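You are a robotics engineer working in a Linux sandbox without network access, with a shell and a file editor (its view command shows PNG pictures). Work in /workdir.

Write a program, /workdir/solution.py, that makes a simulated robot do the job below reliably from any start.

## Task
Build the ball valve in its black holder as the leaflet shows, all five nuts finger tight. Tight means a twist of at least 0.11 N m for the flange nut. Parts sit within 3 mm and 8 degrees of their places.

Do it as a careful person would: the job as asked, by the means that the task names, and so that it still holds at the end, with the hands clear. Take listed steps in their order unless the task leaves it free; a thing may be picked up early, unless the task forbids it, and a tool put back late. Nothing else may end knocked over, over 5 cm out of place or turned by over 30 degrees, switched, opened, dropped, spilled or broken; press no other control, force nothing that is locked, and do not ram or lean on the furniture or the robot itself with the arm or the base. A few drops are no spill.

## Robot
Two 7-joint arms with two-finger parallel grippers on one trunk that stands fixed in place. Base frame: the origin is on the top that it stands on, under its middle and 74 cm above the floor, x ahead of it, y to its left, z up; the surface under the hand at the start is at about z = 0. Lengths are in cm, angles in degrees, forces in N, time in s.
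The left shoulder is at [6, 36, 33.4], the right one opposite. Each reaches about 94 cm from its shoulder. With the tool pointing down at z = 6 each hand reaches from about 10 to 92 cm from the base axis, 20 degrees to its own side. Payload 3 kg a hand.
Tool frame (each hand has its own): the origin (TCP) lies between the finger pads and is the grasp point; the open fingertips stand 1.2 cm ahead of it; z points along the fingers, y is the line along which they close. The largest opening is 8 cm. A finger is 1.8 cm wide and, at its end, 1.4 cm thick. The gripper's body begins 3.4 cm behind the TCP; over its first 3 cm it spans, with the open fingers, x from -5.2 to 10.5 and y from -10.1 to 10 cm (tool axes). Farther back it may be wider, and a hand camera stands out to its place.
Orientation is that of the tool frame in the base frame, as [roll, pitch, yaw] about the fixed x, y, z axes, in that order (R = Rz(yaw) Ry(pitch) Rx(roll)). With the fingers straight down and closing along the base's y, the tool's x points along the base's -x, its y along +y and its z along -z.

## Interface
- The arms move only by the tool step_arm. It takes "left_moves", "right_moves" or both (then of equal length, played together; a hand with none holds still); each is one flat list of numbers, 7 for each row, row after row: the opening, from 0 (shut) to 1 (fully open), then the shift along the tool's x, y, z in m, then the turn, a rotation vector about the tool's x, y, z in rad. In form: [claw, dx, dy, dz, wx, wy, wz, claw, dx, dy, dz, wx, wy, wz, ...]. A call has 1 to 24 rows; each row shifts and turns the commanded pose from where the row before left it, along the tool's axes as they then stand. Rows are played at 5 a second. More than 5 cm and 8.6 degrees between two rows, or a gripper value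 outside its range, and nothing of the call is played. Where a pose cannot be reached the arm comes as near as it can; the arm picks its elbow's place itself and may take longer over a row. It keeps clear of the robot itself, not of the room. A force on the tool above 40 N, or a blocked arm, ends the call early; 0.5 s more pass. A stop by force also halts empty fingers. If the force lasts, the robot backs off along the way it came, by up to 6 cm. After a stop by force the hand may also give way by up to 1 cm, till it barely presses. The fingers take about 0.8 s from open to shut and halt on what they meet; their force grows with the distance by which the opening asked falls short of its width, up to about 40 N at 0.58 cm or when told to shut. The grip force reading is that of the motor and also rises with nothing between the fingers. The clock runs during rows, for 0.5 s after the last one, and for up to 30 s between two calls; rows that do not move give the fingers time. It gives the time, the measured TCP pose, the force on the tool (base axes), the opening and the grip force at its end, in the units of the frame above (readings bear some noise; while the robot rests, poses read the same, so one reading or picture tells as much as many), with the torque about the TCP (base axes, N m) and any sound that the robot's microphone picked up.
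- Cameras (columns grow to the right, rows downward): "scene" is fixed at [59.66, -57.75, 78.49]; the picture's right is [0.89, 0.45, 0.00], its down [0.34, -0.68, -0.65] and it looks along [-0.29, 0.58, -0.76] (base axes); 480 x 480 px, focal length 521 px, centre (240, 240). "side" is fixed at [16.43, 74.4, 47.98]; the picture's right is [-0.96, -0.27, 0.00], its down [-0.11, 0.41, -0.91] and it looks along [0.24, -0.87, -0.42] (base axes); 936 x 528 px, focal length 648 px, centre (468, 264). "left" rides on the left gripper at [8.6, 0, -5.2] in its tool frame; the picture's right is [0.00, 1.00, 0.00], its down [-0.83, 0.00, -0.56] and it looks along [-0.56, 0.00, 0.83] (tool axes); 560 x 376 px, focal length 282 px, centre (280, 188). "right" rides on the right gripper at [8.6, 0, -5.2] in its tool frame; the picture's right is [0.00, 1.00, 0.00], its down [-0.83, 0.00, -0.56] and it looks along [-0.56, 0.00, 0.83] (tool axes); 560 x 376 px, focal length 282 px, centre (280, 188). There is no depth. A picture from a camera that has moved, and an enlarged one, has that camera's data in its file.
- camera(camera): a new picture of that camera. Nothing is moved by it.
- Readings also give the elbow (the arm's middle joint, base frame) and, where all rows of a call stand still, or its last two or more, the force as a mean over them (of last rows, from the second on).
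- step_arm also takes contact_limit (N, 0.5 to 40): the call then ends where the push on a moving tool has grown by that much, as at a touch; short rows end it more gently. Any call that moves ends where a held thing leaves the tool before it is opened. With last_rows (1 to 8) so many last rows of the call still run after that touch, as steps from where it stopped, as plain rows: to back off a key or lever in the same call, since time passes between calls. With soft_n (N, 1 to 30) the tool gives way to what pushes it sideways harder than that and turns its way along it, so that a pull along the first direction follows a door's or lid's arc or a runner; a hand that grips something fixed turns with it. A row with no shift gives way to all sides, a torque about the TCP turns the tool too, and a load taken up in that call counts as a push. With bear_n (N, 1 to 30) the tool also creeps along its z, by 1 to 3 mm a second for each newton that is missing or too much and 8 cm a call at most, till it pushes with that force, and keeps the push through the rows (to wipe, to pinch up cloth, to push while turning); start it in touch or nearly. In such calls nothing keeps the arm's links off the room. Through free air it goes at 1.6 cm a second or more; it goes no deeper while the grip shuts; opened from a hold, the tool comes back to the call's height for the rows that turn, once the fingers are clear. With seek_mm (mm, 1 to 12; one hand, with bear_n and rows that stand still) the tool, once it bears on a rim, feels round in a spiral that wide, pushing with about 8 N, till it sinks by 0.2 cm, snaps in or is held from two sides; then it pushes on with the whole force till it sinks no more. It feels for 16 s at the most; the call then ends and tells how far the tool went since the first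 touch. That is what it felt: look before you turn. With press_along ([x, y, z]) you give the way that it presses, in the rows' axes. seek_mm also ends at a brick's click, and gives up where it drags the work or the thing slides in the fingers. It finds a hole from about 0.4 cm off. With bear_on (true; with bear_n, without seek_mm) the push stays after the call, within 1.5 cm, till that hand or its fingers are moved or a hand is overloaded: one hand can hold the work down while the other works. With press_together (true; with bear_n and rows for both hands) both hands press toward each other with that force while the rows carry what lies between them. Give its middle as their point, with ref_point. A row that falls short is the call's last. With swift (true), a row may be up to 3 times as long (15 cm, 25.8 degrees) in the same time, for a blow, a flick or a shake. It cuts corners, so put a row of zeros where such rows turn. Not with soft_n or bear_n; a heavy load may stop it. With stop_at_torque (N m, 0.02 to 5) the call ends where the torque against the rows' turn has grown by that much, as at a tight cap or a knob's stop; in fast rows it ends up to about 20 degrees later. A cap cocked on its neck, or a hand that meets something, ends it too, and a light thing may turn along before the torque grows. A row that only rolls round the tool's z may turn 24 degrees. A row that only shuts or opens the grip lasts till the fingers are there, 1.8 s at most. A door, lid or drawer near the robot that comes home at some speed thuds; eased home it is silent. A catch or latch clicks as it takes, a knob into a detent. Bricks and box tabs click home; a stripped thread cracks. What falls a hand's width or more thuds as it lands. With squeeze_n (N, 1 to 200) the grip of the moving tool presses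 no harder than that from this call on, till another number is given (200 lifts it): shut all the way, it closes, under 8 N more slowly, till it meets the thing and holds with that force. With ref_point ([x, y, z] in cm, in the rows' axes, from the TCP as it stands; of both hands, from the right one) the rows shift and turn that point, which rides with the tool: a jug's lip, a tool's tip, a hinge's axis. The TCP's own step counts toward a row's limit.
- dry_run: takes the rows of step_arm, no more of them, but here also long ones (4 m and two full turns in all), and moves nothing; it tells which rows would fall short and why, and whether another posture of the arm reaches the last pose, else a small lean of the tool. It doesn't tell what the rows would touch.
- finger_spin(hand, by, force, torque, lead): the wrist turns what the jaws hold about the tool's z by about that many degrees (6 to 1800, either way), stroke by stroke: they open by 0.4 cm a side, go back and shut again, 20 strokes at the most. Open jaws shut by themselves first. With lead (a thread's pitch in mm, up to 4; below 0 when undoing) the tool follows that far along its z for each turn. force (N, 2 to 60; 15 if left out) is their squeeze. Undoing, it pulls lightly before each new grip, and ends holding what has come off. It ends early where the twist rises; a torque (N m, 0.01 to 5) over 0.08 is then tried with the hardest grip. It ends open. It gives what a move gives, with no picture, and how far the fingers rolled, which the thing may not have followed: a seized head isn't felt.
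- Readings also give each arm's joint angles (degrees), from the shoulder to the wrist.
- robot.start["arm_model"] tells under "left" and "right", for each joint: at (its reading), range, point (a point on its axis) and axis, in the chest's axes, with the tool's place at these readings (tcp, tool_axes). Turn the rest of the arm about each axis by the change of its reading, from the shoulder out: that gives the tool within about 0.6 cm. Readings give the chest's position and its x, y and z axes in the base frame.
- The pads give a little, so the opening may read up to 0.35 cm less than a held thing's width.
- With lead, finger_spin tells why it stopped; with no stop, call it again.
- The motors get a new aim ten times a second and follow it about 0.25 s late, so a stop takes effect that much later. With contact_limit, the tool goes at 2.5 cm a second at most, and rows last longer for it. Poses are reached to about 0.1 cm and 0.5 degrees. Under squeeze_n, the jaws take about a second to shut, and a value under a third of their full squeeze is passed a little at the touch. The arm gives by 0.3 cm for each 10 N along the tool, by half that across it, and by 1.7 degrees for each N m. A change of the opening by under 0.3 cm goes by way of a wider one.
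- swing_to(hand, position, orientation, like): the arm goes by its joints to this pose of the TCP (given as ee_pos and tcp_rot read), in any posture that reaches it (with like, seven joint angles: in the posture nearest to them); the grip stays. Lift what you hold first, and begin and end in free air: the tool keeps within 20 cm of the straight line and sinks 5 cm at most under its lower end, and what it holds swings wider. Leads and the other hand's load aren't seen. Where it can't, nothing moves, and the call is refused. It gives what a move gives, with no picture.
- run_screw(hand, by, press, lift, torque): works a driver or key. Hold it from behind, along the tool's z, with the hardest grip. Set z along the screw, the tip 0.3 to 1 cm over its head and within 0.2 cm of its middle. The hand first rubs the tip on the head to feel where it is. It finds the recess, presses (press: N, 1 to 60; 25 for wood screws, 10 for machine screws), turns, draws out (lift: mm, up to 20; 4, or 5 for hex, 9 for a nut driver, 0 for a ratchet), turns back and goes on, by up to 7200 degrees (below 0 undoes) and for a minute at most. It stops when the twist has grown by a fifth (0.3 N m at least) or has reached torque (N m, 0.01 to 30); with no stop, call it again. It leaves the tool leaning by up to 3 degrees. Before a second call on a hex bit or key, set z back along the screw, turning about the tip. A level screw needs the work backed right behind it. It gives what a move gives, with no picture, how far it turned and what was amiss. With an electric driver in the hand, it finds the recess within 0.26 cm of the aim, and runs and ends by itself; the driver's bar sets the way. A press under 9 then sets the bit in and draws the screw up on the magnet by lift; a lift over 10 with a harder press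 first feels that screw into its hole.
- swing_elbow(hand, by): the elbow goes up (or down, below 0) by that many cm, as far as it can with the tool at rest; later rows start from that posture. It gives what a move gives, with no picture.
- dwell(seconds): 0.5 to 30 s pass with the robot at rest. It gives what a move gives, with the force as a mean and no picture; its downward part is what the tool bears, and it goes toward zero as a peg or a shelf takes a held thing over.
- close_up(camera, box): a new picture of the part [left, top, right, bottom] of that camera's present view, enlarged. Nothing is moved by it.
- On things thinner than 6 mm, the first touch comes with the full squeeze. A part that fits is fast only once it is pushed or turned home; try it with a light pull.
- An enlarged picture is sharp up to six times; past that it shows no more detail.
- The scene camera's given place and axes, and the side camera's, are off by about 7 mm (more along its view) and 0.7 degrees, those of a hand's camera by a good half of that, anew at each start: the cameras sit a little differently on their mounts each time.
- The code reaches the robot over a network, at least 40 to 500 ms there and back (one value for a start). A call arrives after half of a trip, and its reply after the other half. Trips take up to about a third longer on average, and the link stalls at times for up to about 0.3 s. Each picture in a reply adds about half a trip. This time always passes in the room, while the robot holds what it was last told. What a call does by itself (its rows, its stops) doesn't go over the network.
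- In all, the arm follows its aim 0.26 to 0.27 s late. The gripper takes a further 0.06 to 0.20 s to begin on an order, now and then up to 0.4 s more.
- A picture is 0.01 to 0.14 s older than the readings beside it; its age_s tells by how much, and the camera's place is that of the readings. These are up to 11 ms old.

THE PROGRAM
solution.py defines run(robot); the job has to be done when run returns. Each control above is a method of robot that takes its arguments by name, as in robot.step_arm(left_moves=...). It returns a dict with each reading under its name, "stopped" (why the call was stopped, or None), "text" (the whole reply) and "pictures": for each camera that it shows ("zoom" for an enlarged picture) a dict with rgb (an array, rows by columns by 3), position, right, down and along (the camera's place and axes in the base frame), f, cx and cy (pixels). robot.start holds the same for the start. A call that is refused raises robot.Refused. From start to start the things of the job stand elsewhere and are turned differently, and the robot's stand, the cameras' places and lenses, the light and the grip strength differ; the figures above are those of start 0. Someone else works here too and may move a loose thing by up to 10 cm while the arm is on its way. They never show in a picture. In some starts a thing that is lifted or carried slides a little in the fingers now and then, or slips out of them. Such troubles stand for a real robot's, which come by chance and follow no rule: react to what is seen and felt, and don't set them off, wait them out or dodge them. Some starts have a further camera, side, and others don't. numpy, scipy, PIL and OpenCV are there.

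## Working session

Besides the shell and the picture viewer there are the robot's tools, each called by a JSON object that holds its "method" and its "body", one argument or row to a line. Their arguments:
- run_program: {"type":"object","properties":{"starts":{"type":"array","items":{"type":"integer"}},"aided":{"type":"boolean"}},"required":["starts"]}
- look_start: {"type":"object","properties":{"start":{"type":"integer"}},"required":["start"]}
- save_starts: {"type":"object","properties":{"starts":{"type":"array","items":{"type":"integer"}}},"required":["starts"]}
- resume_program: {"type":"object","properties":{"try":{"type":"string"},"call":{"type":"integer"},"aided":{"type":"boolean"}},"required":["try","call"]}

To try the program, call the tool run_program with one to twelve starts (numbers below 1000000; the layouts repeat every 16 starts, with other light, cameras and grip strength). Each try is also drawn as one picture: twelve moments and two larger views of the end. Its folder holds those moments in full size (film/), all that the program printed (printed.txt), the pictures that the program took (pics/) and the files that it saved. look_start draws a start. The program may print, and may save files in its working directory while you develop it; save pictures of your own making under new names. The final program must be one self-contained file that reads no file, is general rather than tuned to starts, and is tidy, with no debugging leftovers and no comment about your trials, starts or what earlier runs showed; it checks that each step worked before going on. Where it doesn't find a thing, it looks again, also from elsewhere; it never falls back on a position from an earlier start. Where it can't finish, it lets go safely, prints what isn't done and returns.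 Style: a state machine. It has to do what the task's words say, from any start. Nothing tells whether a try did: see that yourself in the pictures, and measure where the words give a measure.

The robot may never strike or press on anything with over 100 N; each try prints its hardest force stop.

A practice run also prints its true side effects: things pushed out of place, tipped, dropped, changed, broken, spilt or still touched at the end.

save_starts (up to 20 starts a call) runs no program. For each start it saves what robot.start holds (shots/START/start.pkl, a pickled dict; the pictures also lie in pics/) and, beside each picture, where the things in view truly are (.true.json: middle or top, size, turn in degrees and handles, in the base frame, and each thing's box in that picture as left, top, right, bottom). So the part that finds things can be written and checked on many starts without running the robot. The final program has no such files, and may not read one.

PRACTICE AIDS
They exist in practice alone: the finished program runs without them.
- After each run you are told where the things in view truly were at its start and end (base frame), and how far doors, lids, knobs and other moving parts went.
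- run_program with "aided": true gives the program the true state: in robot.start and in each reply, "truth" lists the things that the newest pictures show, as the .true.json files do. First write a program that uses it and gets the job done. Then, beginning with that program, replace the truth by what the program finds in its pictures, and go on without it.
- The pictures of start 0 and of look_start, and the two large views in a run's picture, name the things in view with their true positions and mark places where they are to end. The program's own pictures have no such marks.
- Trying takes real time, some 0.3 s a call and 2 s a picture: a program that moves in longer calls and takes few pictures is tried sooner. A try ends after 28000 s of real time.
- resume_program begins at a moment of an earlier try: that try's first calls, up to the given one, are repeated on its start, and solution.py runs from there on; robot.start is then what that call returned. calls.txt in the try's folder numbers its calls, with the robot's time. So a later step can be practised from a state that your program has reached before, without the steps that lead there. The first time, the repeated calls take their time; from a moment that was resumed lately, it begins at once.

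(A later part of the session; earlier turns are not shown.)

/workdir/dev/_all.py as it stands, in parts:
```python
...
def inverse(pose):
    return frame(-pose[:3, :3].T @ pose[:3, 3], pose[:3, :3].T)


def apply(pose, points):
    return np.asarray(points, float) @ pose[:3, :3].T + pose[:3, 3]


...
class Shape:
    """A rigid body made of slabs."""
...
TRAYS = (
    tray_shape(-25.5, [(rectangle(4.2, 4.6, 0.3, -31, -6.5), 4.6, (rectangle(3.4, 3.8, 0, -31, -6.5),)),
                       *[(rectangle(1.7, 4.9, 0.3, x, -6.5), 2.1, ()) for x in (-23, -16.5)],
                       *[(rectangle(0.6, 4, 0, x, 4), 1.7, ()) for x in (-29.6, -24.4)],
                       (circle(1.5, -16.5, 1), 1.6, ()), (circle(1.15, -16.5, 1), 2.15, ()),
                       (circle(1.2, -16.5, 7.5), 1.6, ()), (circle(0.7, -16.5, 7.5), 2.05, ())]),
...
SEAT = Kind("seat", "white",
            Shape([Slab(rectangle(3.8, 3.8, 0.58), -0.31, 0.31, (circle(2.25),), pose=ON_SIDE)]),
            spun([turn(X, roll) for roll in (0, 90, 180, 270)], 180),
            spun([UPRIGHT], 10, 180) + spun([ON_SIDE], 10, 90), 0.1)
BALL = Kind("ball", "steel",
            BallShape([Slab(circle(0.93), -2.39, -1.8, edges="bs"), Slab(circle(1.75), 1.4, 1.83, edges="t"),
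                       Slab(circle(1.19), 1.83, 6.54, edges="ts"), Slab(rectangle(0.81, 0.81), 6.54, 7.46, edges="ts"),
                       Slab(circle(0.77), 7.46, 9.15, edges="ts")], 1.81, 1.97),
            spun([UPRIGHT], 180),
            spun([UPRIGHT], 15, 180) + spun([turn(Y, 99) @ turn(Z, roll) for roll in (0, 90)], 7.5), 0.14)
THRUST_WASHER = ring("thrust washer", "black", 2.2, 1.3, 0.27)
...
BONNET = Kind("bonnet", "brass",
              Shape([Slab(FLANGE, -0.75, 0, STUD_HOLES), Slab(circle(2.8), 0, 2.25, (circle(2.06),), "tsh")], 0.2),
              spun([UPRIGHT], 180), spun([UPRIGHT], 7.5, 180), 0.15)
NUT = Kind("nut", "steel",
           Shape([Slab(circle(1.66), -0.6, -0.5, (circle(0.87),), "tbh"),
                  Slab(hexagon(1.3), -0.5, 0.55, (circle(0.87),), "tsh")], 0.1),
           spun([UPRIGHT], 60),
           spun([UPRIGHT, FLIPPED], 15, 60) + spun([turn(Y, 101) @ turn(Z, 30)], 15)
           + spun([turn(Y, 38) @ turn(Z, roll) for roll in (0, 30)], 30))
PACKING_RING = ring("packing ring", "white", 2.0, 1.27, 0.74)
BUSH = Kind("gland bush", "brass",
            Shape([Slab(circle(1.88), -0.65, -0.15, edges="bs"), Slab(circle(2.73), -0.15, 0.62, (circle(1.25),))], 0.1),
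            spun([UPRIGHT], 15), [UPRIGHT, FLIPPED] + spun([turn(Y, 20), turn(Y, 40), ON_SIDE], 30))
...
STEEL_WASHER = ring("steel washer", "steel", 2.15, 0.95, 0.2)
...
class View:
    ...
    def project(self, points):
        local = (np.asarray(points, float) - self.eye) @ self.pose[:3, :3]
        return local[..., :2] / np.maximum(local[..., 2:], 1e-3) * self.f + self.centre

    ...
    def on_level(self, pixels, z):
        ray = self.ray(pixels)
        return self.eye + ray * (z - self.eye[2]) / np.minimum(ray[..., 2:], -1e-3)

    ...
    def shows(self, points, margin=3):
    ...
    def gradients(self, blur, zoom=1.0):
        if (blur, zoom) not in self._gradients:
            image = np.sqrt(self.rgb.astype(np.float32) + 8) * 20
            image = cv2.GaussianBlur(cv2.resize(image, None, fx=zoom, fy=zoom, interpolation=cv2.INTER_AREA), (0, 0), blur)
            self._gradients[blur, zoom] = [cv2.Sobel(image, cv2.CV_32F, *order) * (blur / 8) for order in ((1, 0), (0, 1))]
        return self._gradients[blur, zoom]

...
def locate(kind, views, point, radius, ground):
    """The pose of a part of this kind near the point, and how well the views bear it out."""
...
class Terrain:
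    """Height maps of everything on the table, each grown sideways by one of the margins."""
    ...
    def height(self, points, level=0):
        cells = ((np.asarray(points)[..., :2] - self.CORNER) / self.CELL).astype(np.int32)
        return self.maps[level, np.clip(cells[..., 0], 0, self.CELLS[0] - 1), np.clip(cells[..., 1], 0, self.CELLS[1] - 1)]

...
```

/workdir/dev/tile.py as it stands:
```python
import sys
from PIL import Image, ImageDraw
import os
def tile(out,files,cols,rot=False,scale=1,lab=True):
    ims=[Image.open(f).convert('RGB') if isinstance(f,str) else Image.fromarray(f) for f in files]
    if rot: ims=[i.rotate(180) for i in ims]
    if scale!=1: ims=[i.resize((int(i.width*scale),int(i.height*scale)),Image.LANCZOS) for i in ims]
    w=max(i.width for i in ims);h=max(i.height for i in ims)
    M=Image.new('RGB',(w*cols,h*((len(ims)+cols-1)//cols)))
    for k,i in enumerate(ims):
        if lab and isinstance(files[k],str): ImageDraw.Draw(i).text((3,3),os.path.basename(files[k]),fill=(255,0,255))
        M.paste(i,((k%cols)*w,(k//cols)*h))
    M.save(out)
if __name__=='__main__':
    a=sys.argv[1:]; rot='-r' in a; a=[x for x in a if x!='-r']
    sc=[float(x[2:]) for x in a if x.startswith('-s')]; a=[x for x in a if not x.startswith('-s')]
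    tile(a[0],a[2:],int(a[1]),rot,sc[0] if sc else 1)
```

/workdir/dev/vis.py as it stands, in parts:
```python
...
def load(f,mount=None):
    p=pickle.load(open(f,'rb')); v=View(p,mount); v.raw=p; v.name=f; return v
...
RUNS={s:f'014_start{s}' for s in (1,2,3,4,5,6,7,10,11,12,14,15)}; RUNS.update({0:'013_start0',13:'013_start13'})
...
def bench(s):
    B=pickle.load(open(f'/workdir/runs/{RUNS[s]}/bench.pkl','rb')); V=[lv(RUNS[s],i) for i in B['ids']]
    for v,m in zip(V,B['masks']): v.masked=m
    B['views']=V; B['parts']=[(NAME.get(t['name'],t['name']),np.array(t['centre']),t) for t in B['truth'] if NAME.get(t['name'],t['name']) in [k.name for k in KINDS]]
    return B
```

View /workdir/v/a.png

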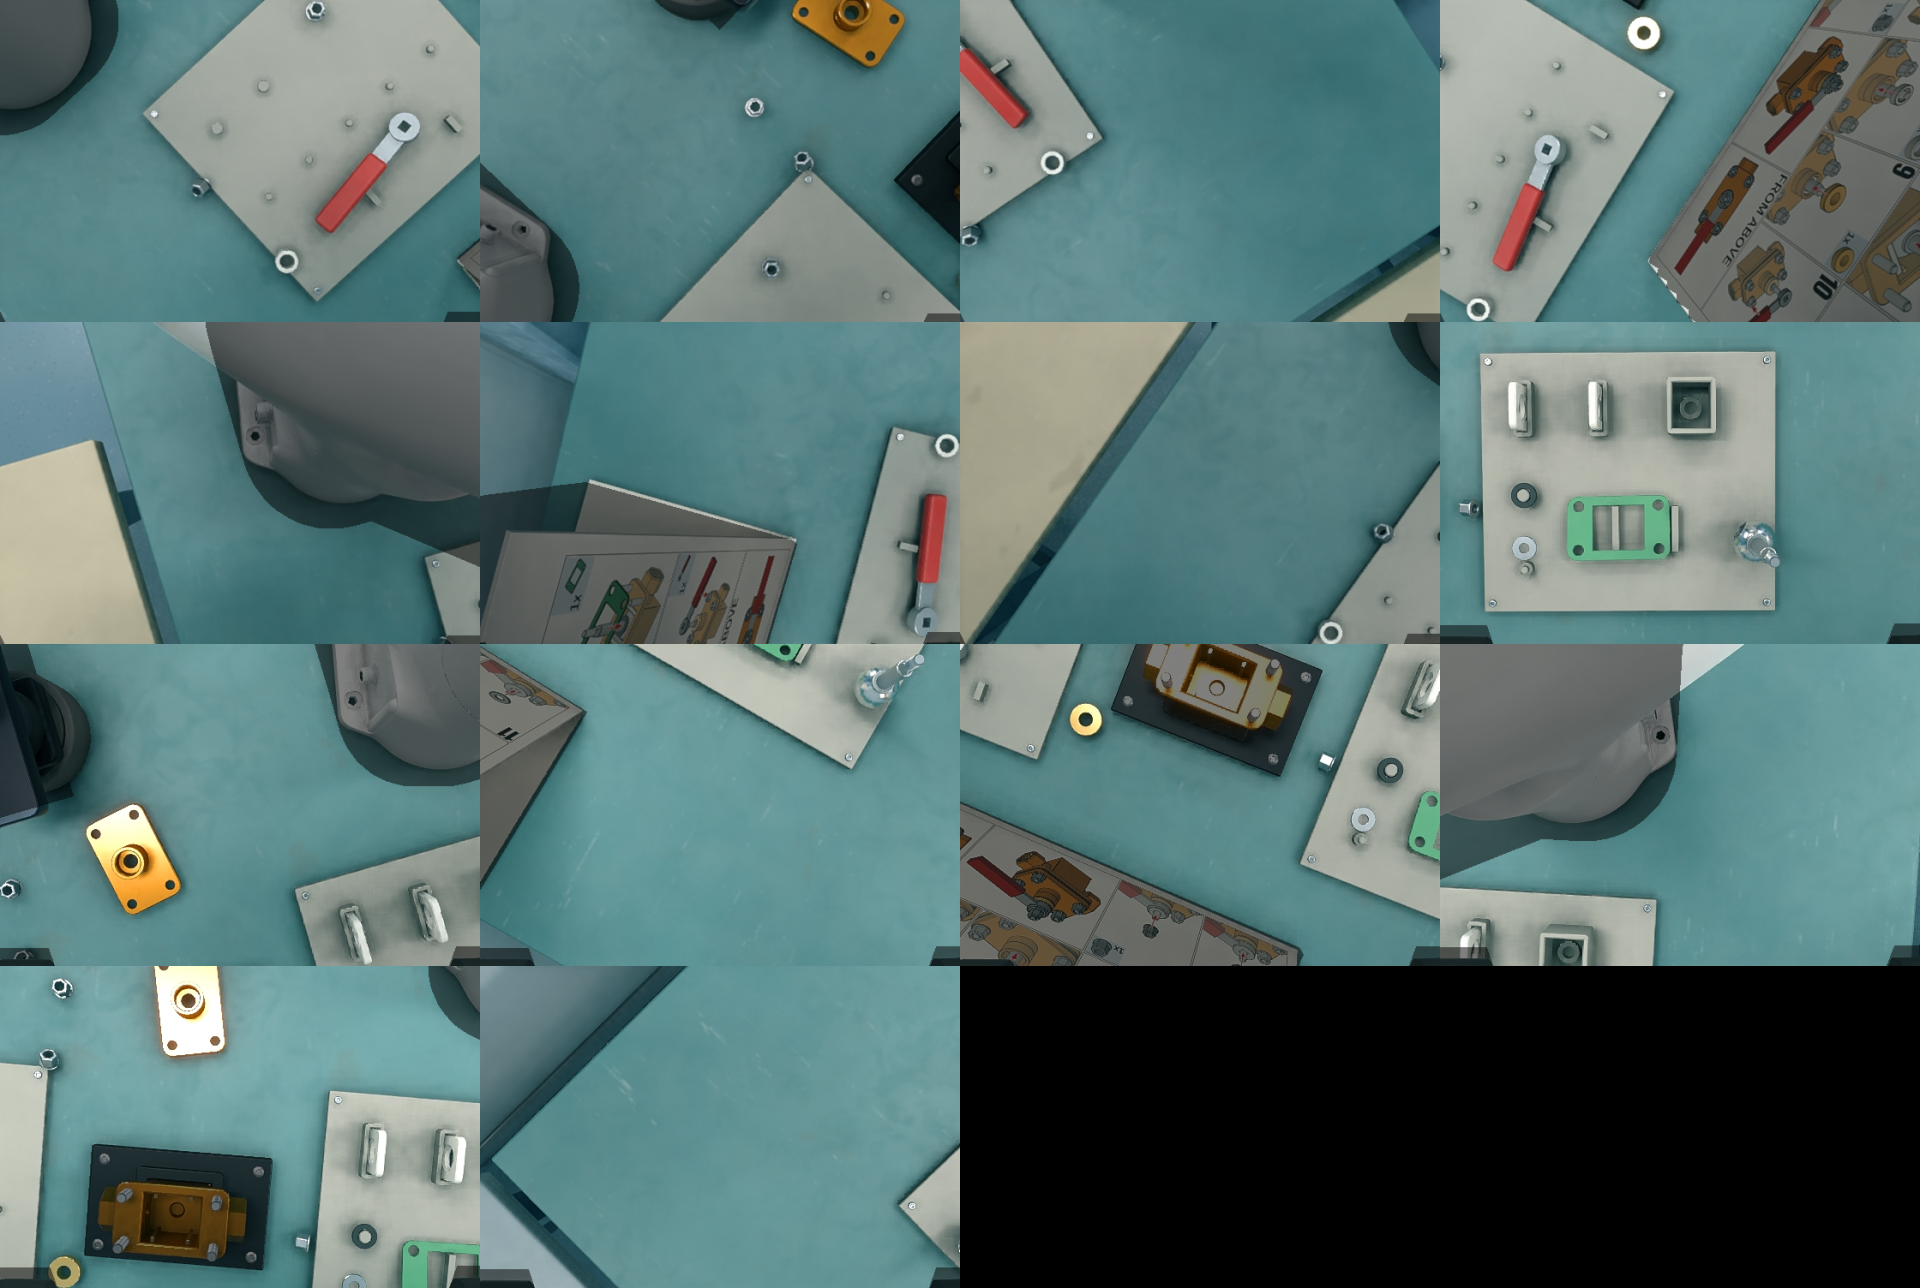

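```bash
cd /workdir; cat > dev/det1.py <<'E'
exec(open('/workdir/dev/vis.py').read())
def knots(view,thr=1.2):
    scale=view.scale(view.on_level(view.centre,1.0))
    zoom=min(1.0,round(10/scale,1))
    gx,gy=view.gradients(0.9,zoom)
    size=np.sqrt((gx*gx+gy*gy).sum(-1))
    w=1/(size+3)
    xx,xy,yy=(cv2.GaussianBlur((a*b).sum(-1)*w,(0,0),0.75*scale*zoom) for a,b in((gx,gx),(gx,gy),(gy,gy)))
    m=(xx+yy)/2-np.sqrt((xx-yy)**2/4+xy*xy)
    peak=(m==ndimage.maximum_filter(m,int(1.3*scale*zoom)|1))&(m>thr)
    px=(np.argwhere(peak)[:,::-1]+.5)/zoom-.5
    P=view.on_level(px,1.2); ok=view.shows(P,8)
    return P[ok],m[peak][ok]
if __name__=='__main__':
  for s in sorted(RUNS):
    B=bench(s); C=[(p,m) for v in B['views'] for p,m in zip(*knots(v,.25))]
    P=np.array([c[0] for c in C]); M=np.array([c[1] for c in C])
    out=[]; used=np.zeros(len(P),bool)
    for n,c,t in B['parts']:
        if n=='ball' and c[2]>3: c=c-[0,0,3.4]
        d=np.linalg.norm((P-c)[:,:2],axis=1); near=d<(2.3 if n in('seat','ball','bonnet') else 1.0)
        used|=d<(7 if n in('gasket','lever','bonnet','ball') else 3)
        if n in('gasket','lever'): continue
        out.append('%s %.1f/%.1f'%(n[:4],M[near].max(),d[near][np.argmax(M[near])]) if near.any() else n+' NONE')
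    print(s,' '.join(out),'| other',np.sort(M[~used])[::-1][[0,5,10,20]].round(1),(~used).sum(),len(P))
E
python3 dev/det1.py
```

```text
0 seat 7.4/1.6 seat 7.5/1.3 ball 7.9/0.8 thru 8.1/0.4 bonn 10.5/0.2 pack 12.5/0.2 glan 12.0/0.4 stee 6.3/0.2 nut 8.7/0.2 nut 10.1/0.2 nut 6.4/0.2 nut 8.5/0.0 nut 8.9/0.2 | other [7.7 5.9 3.7 2.7] 50 106
1 seat 5.9/1.2 seat 5.2/2.0 ball 5.3/0.2 thru 7.7/0.4 bonn 8.6/1.1 pack 12.4/0.4 glan 6.8/0.2 stee 1.7/0.4 nut 6.9/0.1 nut 10.1/0.3 nut 4.7/0.1 nut 9.0/0.3 nut 7.1/0.2 | other [5.5 3.9 3.2 2. ] 40 107
2 seat 6.1/1.4 seat 5.9/1.3 ball 7.6/0.7 thru 6.7/0.3 bonn 14.0/0.5 pack 12.1/0.3 glan 9.0/0.9 stee 7.4/0.1 nut 9.3/0.2 nut 9.0/0.3 nut 8.8/0.3 nut 8.6/0.1 nut 9.1/0.2 | other [7.3 5.9 4.4 3.3] 66 129
3 seat 4.5/1.9 seat 5.9/1.9 ball 6.9/0.3 bonn 9.4/0.5 pack 8.6/0.1 glan 10.8/0.3 stee 6.1/0.6 nut 6.7/0.2 nut 8.5/0.3 nut 7.4/0.3 nut 8.8/0.1 nut 6.3/0.1 thru 8.5/0.4 | other [7.7 6.7 4.1 3.1] 63 150
4 seat 7.0/1.2 seat 5.6/1.8 ball 5.8/0.4 thru 10.3/0.6 bonn 12.2/0.8 pack 11.0/0.3 glan 8.5/0.2 stee 5.8/0.1 nut 8.0/0.1 nut 7.0/0.1 nut 4.8/0.1 nut 8.7/0.1 nut 7.2/0.1 | other [8.6 7.  3.6 2.3] 51 134
5 seat 6.1/1.6 seat 5.6/1.5 ball 6.9/1.2 thru 7.6/0.7 bonn 9.5/0.4 pack 11.7/0.1 glan 9.7/0.2 steel washer NONE nut 7.0/0.2 nut 7.5/0.1 nut 7.3/0.1 nut 8.7/0.5 nut 5.0/0.2 | other [6.9 3.6 3.1 2. ] 47 120
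6 seat 6.5/1.4 seat 6.0/1.9 ball 5.1/0.9 thru 7.7/0.4 bonn 13.1/0.5 pack 11.9/0.3 glan 12.3/0.2 stee 2.2/0.6 nut 8.4/0.2 nut 10.0/0.3 nut 7.3/0.1 nut 7.4/0.8 nut 5.4/0.2 | other [8.1 6.3 3.9 3. ] 54 140
7 seat 6.1/1.8 seat 6.4/1.9 ball 6.4/0.2 thru 7.3/0.3 bonn 11.9/0.5 pack 12.5/0.2 glan 11.8/0.2 stee 5.9/0.1 nut 7.8/0.1 nut 9.4/0.0 nut 8.2/0.1 nut 9.0/0.2 nut 8.3/0.2 | other [8.4 7.3 4.3 3.6] 77 147
10 seat 7.5/1.5 seat 7.1/1.4 ball 10.3/0.2 thru 7.8/0.5 bonn 10.2/0.4 pack 10.4/0.0 glan 10.7/0.7 stee 4.7/0.1 nut 8.4/0.2 nut 7.8/0.1 nut 9.1/0.2 nut 8.5/0.1 nut 7.3/0.1 | other [8.7 6.4 4.4 3.5] 67 130
11 seat 3.8/1.9 seat 4.2/2.1 ball NONE thru 7.7/0.4 bonn 10.8/1.0 pack 10.8/0.3 glan 8.9/0.3 stee 3.2/0.6 nut 8.7/0.3 nut 7.4/0.2 nut 8.1/0.2 nut 5.6/0.2 nut 7.1/0.2 | other [7.6 6.6 4.1 3.3] 55 134
12 seat 3.8/2.0 seat 5.9/1.6 ball 7.0/0.5 thru 7.7/0.4 bonn 13.1/0.3 pack 11.2/0.1 gland bush NONE stee 4.8/0.1 nut 9.6/0.1 nut 8.2/0.1 nut 8.2/0.0 nut 8.4/0.1 nut 9.8/0.2 | other [7.9 6.8 4.6 3.7] 66 135
13 seat 5.7/1.7 seat 5.2/2.2 ball 6.8/0.5 thru 7.4/0.3 bonn 13.1/0.8 pack 12.8/0.2 glan 12.5/0.3 stee 7.0/0.1 nut 5.7/0.4 nut 8.2/0.1 nut 8.6/0.2 nut 8.6/0.1 nut 10.3/0.4 | other [8.5 7.  4.2 3.1] 61 132
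14 seat 5.4/1.4 seat 3.7/2.1 ball 5.0/0.5 thru 7.2/0.4 bonn 11.0/0.6 pack 9.7/0.2 glan 9.1/0.2 stee 5.0/0.1 nut 9.1/0.1 nut 8.2/0.2 nut 8.6/0.1 nut 8.1/0.1 nut 5.3/0.3 | other [6.7 3.8 3.6 2.7] 57 132
15 seat 5.2/1.4 seat 5.7/1.4 ball 8.0/0.7 thru 7.4/0.5 bonn 8.8/0.1 pack 11.3/0.3 glan 8.9/0.6 stee 5.3/0.2 nut 9.3/0.0 nut 7.9/0.1 nut 9.4/0.3 nut 7.8/0.1 nut 9.3/0.3 | other [7.8 6.3 3.9 3.1] 63 134
```

```bash
cd /workdir; cat > dev/det2.py <<'E'
import sys
exec(open('/workdir/dev/det1.py').read().split("if __name__")[0])
def work(s):
    B=bench(s); V=B['views']; H=B['holder']
    ter=Terrain([(Shape([t.slabs[0]]),H) for t in TRAYS])
    ground=lambda p: float(ter.height(p))
    C=sorted([(m,tuple(p)) for v in V for p,m in zip(*knots(v,1.2))],reverse=True); pts=[]
    for m,p in C:
        if all(np.linalg.norm(np.subtract(p,q))>.9 for _,q in pts): pts.append((m,np.array(p)))
    t0=time.process_time(); R=[]; tk={}
    for m,p in pts:
        vs=sorted([v for v in V if v.shows(p[None],12)[0]],key=lambda v:np.linalg.norm(v.project(p)-v.centre))[:2]
        if not vs: continue
        for K in (NUT,STEEL_WASHER,THRUST_WASHER,PACKING_RING,BUSH,BALL,BONNET,SEAT):
            if m<3 and K not in(STEEL_WASHER,): continue
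            t1=time.process_time()
            T,sup=locate(K,vs,p,{SEAT:2.2}.get(K,1.2),ground); tk[K.name]=tk.get(K.name,0)+time.process_time()-t1
            R.append((K.name,T,sup,[v.id for v in vs],m))
    print(s,len(pts),round(time.process_time()-t0),{k:round(x) for k,x in tk.items()},flush=True)
    pickle.dump(R,open(f'/workdir/v/det{s}.pkl','wb'))
if __name__=='__main__':
    from multiprocessing import Pool
    cv2.setNumThreads(1)
    Pool(2).map(work,sorted(RUNS),1)
E
OMP_NUM_THREADS=1 OPENBLAS_NUM_THREADS=1 python3 dev/det2.py
```

```text
1 62 64 {'nut': 11, 'steel washer': 4, 'thrust washer': 4, 'packing ring': 5, 'gland bush': 7, 'ball': 21, 'bonnet': 6, 'seat': 6}
0 63 71 {'nut': 12, 'steel washer': 5, 'thrust washer': 4, 'packing ring': 5, 'gland bush': 8, 'ball': 23, 'bonnet': 6, 'seat': 7}
2 69 89 {'nut': 16, 'steel washer': 6, 'thrust washer': 5, 'packing ring': 7, 'gland bush': 10, 'ball': 30, 'bonnet': 8, 'seat': 7}
3 70 97 {'nut': 17, 'steel washer': 6, 'thrust washer': 6, 'packing ring': 7, 'gland bush': 11, 'ball': 32, 'bonnet': 8, 'seat': 9}
4 63 82 {'nut': 14, 'steel washer': 6, 'thrust washer': 5, 'packing ring': 6, 'gland bush': 10, 'ball': 27, 'bonnet': 7, 'seat': 7}
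5 58 71 {'nut': 12, 'steel washer': 5, 'thrust washer': 4, 'packing ring': 5, 'gland bush': 8, 'ball': 24, 'bonnet': 6, 'seat': 6}
6 65 83 {'nut': 15, 'steel washer': 6, 'thrust washer': 5, 'packing ring': 6, 'gland bush': 10, 'ball': 28, 'bonnet': 7, 'seat': 7}
7 63 84 {'nut': 15, 'steel washer': 5, 'thrust washer': 5, 'packing ring': 7, 'gland bush': 10, 'ball': 29, 'bonnet': 7, 'seat': 7}
10 71 75 {'nut': 13, 'steel washer': 5, 'thrust washer': 4, 'packing ring': 6, 'gland bush': 9, 'ball': 26, 'bonnet': 7, 'seat': 6}
11 69 88 {'nut': 15, 'steel washer': 6, 'thrust washer': 5, 'packing ring': 7, 'gland bush': 10, 'ball': 30, 'bonnet': 8, 'seat': 7}
12 66 93 {'nut': 17, 'steel washer': 5, 'thrust washer': 5, 'packing ring': 7, 'gland bush': 11, 'ball': 32, 'bonnet': 8, 'seat': 8}
13 62 75 {'nut': 13, 'steel washer': 5, 'thrust washer': 4, 'packing ring': 6, 'gland bush': 9, 'ball': 26, 'bonnet': 7, 'seat': 6}
14 57 65 {'nut': 11, 'steel washer': 4, 'thrust washer': 3, 'packing ring': 5, 'gland bush': 7, 'ball': 22, 'bonnet': 6, 'seat': 5}
15 72 87 {'nut': 15, 'steel washer': 6, 'thrust washer': 5, 'packing ring': 7, 'gland bush': 10, 'ball': 29, 'bonnet': 8, 'seat': 7}
```

```bash
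cd /workdir; cat > dev/det3.py <<'E'
exec(open('/workdir/dev/vis.py').read())
def origin(n,c,t):
    c=c.copy()
    if n=='ball' and c[2]<3: return None
    return c
for s in sorted(RUNS):
    B=bench(s); R=pickle.load(open(f'/workdir/v/det{s}.pkl','rb')); out=[]
    for K in (NUT,STEEL_WASHER,THRUST_WASHER,PACKING_RING,BUSH,BALL,BONNET,SEAT):
        own=[(c,t) for n,c,t in B['parts'] if n==K.name]; Rk=[r for r in R if r[0]==K.name]
        tol=4 if K is BALL else .6
        tr=[max([r[2] for r in Rk if np.linalg.norm((r[1][:3,3]-c)[:2])<tol],default=0) for c,t in own]
        fl=sorted([r for r in Rk if all(np.linalg.norm((r[1][:3,3]-c)[:2])>tol for c,t in own)],key=lambda r:-r[2])
        def who(r):
            d=[np.linalg.norm((r[1][:3,3]-c)[:2]) for n,c,t in B['parts']]; k=np.argmin(d)
            return B['parts'][k][0][:4] if d[k]<(6 if B['parts'][k][0] in('lever','gasket','bonnet') else 2.5) else '%d,%d'%tuple(apply(inverse(B['holder']),r[1][:3,3])[:2])
        out.append('%s %s /%s'%(K.name[:4].upper(),' '.join('%d'%(100*x) for x in sorted(tr)),' '.join('%s:%d'%(who(r),100*r[2]) for r in fl[:2])))
    print(s,' | '.join(out))
E
python3 dev/det3.py
```

```text
0 NUT 59 61 65 66 67 /-30,-8:63 bonn:59 | STEE 87 /thru:83 nut:62 | THRU 71 /pack:80 bonn:68 | PACK 93 /-30,-4:74 bonn:71 | GLAN 88 /pack:69 -30,-3:64 | BALL 62 /-31,-7:42 -29,-5:41 | BONN 73 /nut:32 -30,-7:32 | SEAT 62 63 /-29,-6:77 36,11:72
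1 NUT 49 66 69 72 87 /bonn:74 bonn:73 | STEE 76 /thru:79 pack:68 | THRU 70 /bonn:85 bonn:85 | PACK 82 /bonn:89 bonn:89 | GLAN 82 /bonn:78 gask:76 | BALL 66 /nut:48 bonn:44 | BONN 72 /leve:39 -31,-8:33 | SEAT 57 63 /bonn:78 gask:77
2 NUT 62 66 67 67 72 /bonn:60 seat:56 | STEE 92 /thru:87 pack:65 | THRU 78 /pack:85 bonn:76 | PACK 94 /24,35:86 leve:70 | GLAN 82 /leve:66 bonn:65 | BALL 67 /23,34:41 -31,-6:41 | BONN 64 /-28,-6:31 -33,-8:31 | SEAT 57 65 /24,34:91 35,-11:71
3 NUT 41 61 64 71 75 /bonn:56 bonn:56 | STEE 92 /thru:82 nut:70 | THRU 71 /nut:77 pack:75 | PACK 85 /bonn:74 56,41:73 | GLAN 90 /bonn:67 bonn:67 | BALL 61 /55,40:36 seat:34 | BONN 74 /gask:31 -33,-8:30 | SEAT 56 58 /56,42:75 -38,9:72
4 NUT 60 61 63 67 70 /-37,-11:53 gask:49 | STEE 91 /thru:83 nut:67 | THRU 78 /pack:79 bonn:71 | PACK 85 /-31,-4:70 bonn:68 | GLAN 80 /-12,9:68 -33,-5:68 | BALL 59 /nut:45 -30,-6:38 | BONN 52 /stee:31 gask:30 | SEAT 41 61 /gask:76 -12,9:60
5 NUT 50 55 57 66 70 /bonn:65 -29,-4:60 | STEE 81 /-28,-5:87 thru:82 | THRU 76 /-28,-5:95 bonn:87 | PACK 80 /bonn:82 gask:68 | GLAN 86 /bonn:70 -12,9:67 | BALL 43 /bonn:50 bonn:36 | BONN 81 /seat:33 -31,-7:31 | SEAT 57 58 /bonn:78 -36,-11:71
6 NUT 58 58 66 68 70 /bonn:73 bonn:55 | STEE 84 /thru:86 34,-6:68 | THRU 79 /bonn:82 bonn:81 | PACK 82 /bonn:81 bonn:80 | GLAN 86 /-33,-5:74 -31,-5:70 | BALL 53 /-30,-5:45 -31,-5:42 | BONN 68 /gask:45 -30,-6:38 | SEAT 63 67 /bonn:79 bonn:79
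7 NUT 62 67 67 69 91 /bonn:71 bonn:59 | STEE 89 /thru:83 nut:67 | THRU 80 /bonn:80 nut:78 | PACK 86 /-17,19:93 bonn:85 | GLAN 86 /-18,20:76 bonn:67 | BALL 52 /-17,20:58 nut:51 | BONN 67 /seat:30 -31,-7:29 | SEAT 50 67 /-16,18:87 bonn:68
10 NUT 64 66 71 74 74 /bonn:73 -29,-7:65 | STEE 94 /thru:82 nut:72 | THRU 71 /pack:82 bonn:77 | PACK 96 /bonn:78 bonn:78 | GLAN 90 /-31,-8:78 pack:75 | BALL 57 /pack:41 -30,-7:41 | BONN 66 /gask:56 bonn:30 | SEAT 0 70 /bonn:74 -31,-6:68
11 NUT 55 58 62 62 65 /62,-23:64 bonn:52 | STEE 88 /thru:87 pack:65 | THRU 76 /pack:76 nut:72 | PACK 78 /seat:76 bonn:70 | GLAN 80 /seat:73 bonn:62 | BALL 43 /glan:42 seat:41 | BONN 66 /gask:64 -31,-7:29 | SEAT 72 84 /ball:58 -31,-6:54
12 NUT 65 66 69 69 70 /21,18:54 bonn:53 | STEE 76 /thru:83 bonn:67 | THRU 75 /bonn:76 pack:70 | PACK 87 /-18,36:86 leve:81 | GLAN 78 /-18,36:87 bonn:69 | BALL 60 /seat:50 6,-29:49 | BONN 65 /seat:36 -31,-8:32 | SEAT 65 72 /-18,35:92 20,19:81
13 NUT 49 61 61 66 68 /-37,10:58 bonn:55 | STEE 93 /thru:79 34,-5:67 | THRU 77 /pack:81 bonn:71 | PACK 86 /seat:82 -14,18:74 | GLAN 83 /13,12:66 -15,19:65 | BALL 34 /-14,19:51 bonn:39 | BONN 71 /seat:31 64,-28:29 | SEAT 67 86 /bonn:71 66,-29:69
14 NUT 52 59 61 62 64 /seat:61 pack:52 | STEE 79 /thru:80 bonn:66 | THRU 78 /bonn:76 bonn:76 | PACK 86 /-24,35:86 seat:81 | GLAN 88 /-24,34:88 -31,-7:71 | BALL 54 /-23,35:56 -30,-7:51 | BONN 66 /-32,-4:29 -30,-6:28 | SEAT 47 75 /-25,33:92 nut:84
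15 NUT 57 64 64 70 71 /seat:61 seat:59 | STEE 79 /thru:79 thru:78 | THRU 75 /pack:77 bonn:75 | PACK 82 /bonn:77 seat:74 | GLAN 95 /bonn:73 pack:67 | BALL 57 /glan:48 -30,-6:43 | BONN 64 /glan:36 seat:34 | SEAT 38 63 /12,8:70 38,9:69
```

```bash
cd /workdir; python3 - <<'E'
exec(open('dev/vis.py').read())
rows=[]
for s in sorted(RUNS):
    B=bench(s); row=[]
    for K,n in ((NUT,5),(STEEL_WASHER,1),(THRUST_WASHER,1),(PACKING_RING,1),(BUSH,1),(SEAT,2),(BALL,1),(BONNET,1)):
        own=[c for nm,c,t in B['parts'] if nm==K.name][:n]
        for c in own:
            c=c.copy()
            if K is BALL and c[2]>3: c[2]-=3.4
            vs=sorted([v for v in B['views'] if v.shows(c[None],12)[0]],key=lambda v:np.linalg.norm(v.project(c)-v.centre))
            if not vs: row.append(np.zeros((100,100,3),np.uint8)); continue
            v=vs[0]; r={BALL:90,BONNET:70,SEAT:36}.get(K,25)
            row.append(cv2.resize(cv2.getRectSubPix(v.rgb,(2*r,2*r),tuple(v.project(c))),(100,100),interpolation=cv2.INTER_CUBIC))
    rows.append(np.hstack(row))
cv2.imwrite('v/a.png',np.vstack(rows)[...,::-1])
E
```

```text
(no output)
```

View /workdir/v/a.png

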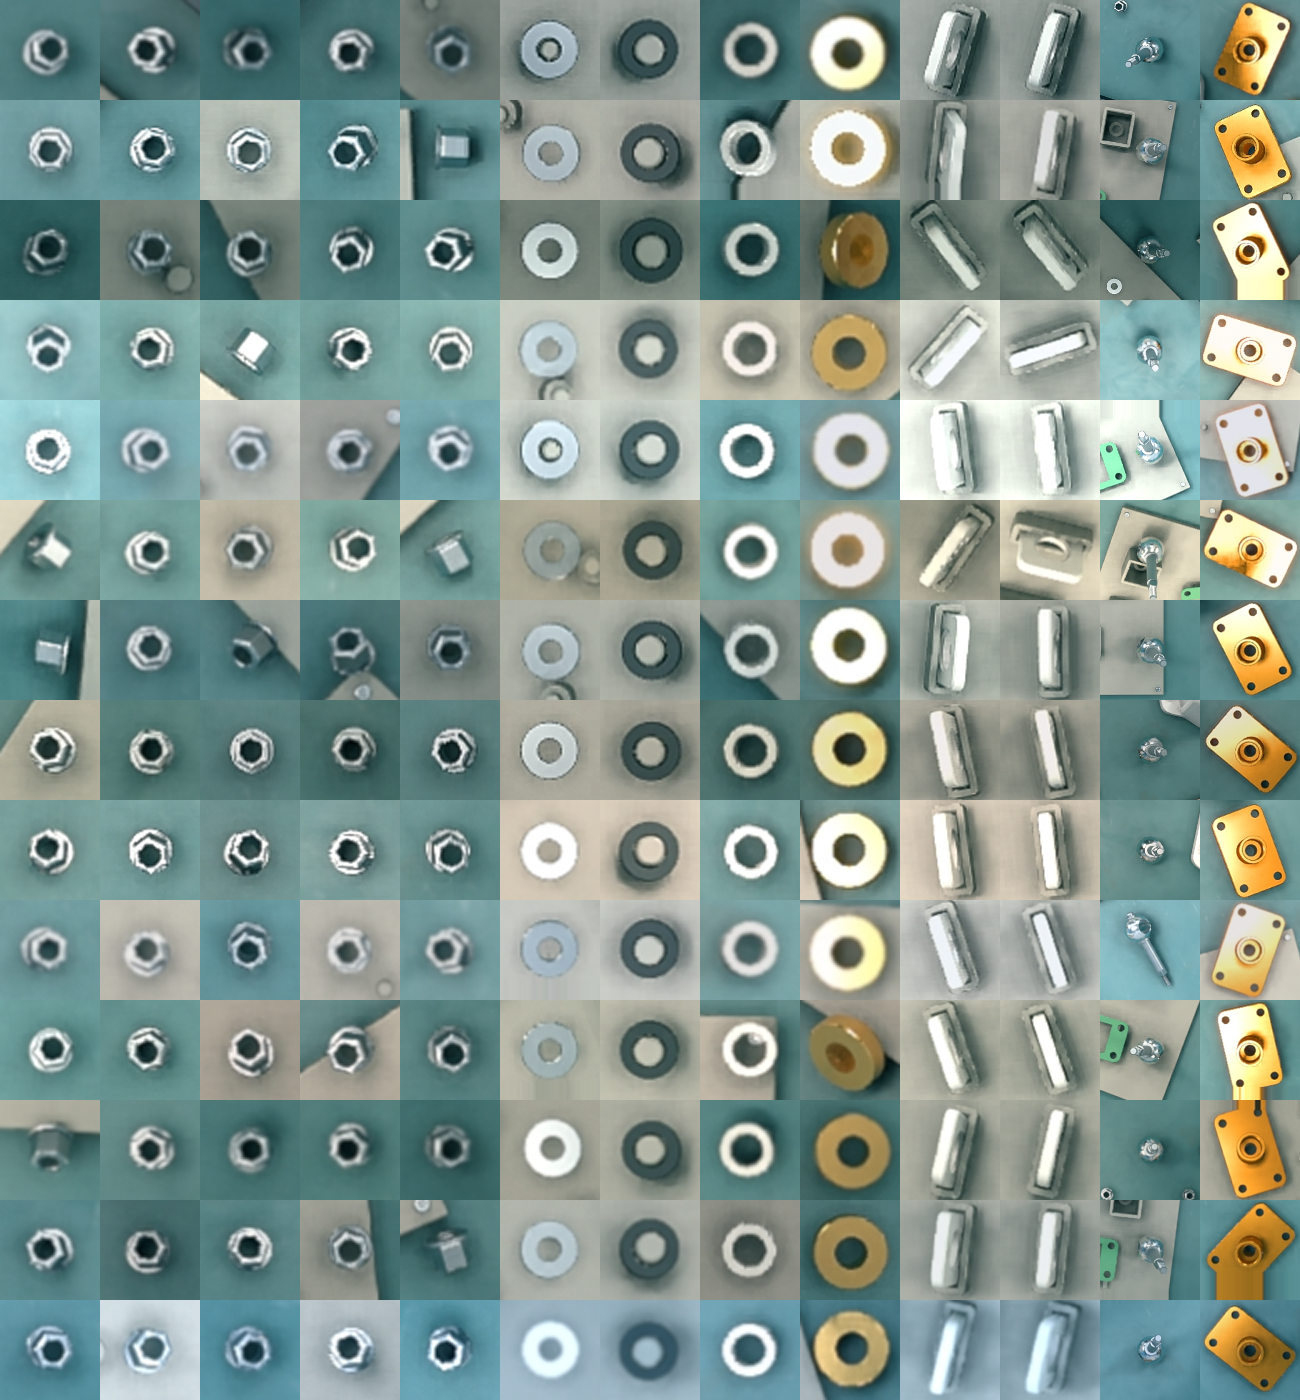

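```bash
cd /workdir; cat dev/exp2.py | head -90; cat dev/loc1.py
```

```text
HS=shift(36.06,1.02,0)@turn(Z,-89.9)
def up(T,z): return shift(z=z)@T
def exact(A,T,tol=.04,n=4):
    A.go(T)
    for i in range(n):
        if np.abs(A.err(T)[:2]).max()<tol: break
        A.go(T)
    log('  exact',i,A.err(T))
def pick(A,name,T,width,squeeze=200,h=6,hi=20):
    A.grip(min(8,width+1.2))
    U=T.copy(); U[2,3]=hi
    if distance(A.pose,U)>12 or angle_of(inverse(A.pose)@U)>40:
        if not A.swing(U): A.go(U)
    A.go(T@shift(z=-h)); exact(A,T@shift(z=-1.5)); A.go(T,T0=T@shift(z=-1.5),step=.5,contact_limit=6); log('  at',A.err(T),A.force)
    A.grip(0,squeeze_n=squeeze); A.grip(0,2); log('pick',name,A.opening,A.S[A.h+'_grasp_force'],A.force)
    G=A.pose; assert A.opening>.3
    A.go(up(T,2),T0=T,step=.7); A.go(U); log('  lifted',A.opening)
    A.snap(name+'_hand',apply(A.pose,[0,0,1]),max(5,width*2))
    return G
def descend(A,T,dz,limit=6,step=.25):
    A.go(up(T,-dz),T0=T,step=step,contact_limit=limit); log('  down',A.err(up(T,-dz)),A.force)
def carry(A,T,hi=21):
    U=T.copy(); U[2,3]=hi; A.go(U); exact(A,T)
def release(A,w,hi=21):
    A.grip(w); A.grip(w,2); U=A.pose.copy(); U[2,3]=hi; A.go(U)
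def check(A,name,z=6,w=12,pitch=10):
    yw=yaw_of(A.pose@DOWN); A.go(A.eye([36.06,1.02,z],yw,pitch,22)); p=A.snap(name,[36.06,1.02,z],w)
    log('truth',[(t['name'],t['centre'],t['yaw'],t['tilt']) for t in p['truth'] or [] if np.hypot(t['centre'][0]-36,t['centre'][1]-1)<7 and 'housing' not in t['name'] and 'seat' not in t['name'] and 'thrust' not in t['name']])
import time
T00=time.time()
def tm(A): return 'sim %.0f real %.0f'%(A.S['time'],time.time()-T00)
def strokes(A,n,deg,shut=1.1,opn=2.1,**kw):
    k=int(np.ceil(deg/23.9)); a=np.radians(deg)/k; dz=.00125*deg/360/k
    one=[[shut/8,0,0,0,0,0,0]]+[[shut/8,0,0,dz,0,0,a]]*k+[[opn/8,0,0,0,0,0,0]]+[[opn/8,0,0,0,0,0,-a]]*k
    A.claw=opn/8
    return A.play(one*n,**kw)
exec(open('/workdir/dev/vis.py').read())
C=pickle.load(open('dev/cal012.pkl','rb')); ims=[]
K={'seat':SEAT,'ball':BALL,'thrust':THRUST_WASHER,'gasket':GASKET,'bonnet':BONNET,'nut':NUT,'ring':PACKING_RING,'bush':BUSH,'lever':LEVER,'steel':STEEL_WASHER}
for s in (1,2,6,11):
    M,H=C[s]; tr=pickle.load(open(f'runs/012_start{s}/truth.pkl','rb'))
    def ground(p):
        q=apply(inverse(H),p); return .8*(abs(abs(q[0])-25.5)<13 and abs(q[1])<11.5)
    for k,t in enumerate(tr):
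        F=sorted(glob.glob(f'runs/012_start{s}/part_*_{k}_?.pkl'))
        if len(F)<2: continue
        V=[load(f) for f in F]
        for v in V: v.pose=v.reported@M[v.raw['hand']]
        kind=K[F[0].split('_')[-3]]; c=np.array(t['centre']); R=turn(Z,t['yaw'])
        p=c.copy()
        if kind is LEVER: p=c+R[:3,0]*2.35
        if kind is BALL and t['tilt']>50: p=c+[-3.4,0,0]
        t0=time.time(); T,sup=locate(kind,V,p+[.3,-.2,0],.8,ground); dt=time.time()-t0
        cen=apply(T,{LEVER:[-2.35,0,0],BALL:[0,0,3.41],BONNET:[0,0,.78]}.get(kind,[0,0,0]))
        print(s,'%-14s'%kind.name,'err',(cen-c).round(2),'tilt %.0f/%d yaw %.0f/%d sup %.2f t %.1f'%(tilt_of(T),t['tilt'],yaw_of(T),t['yaw'],sup,dt))
        im=draw(V[0],[(kind.shape,T)]); r=int(V[0].scale(c)*(kind.reach*.8+.6)); ims.append(cv2.resize(cv2.getRectSubPix(im,(2*r,2*r),tuple(map(float,V[0].project(c)))),(200,200)))
tile('v/a.png',ims,8,rot=True)
```

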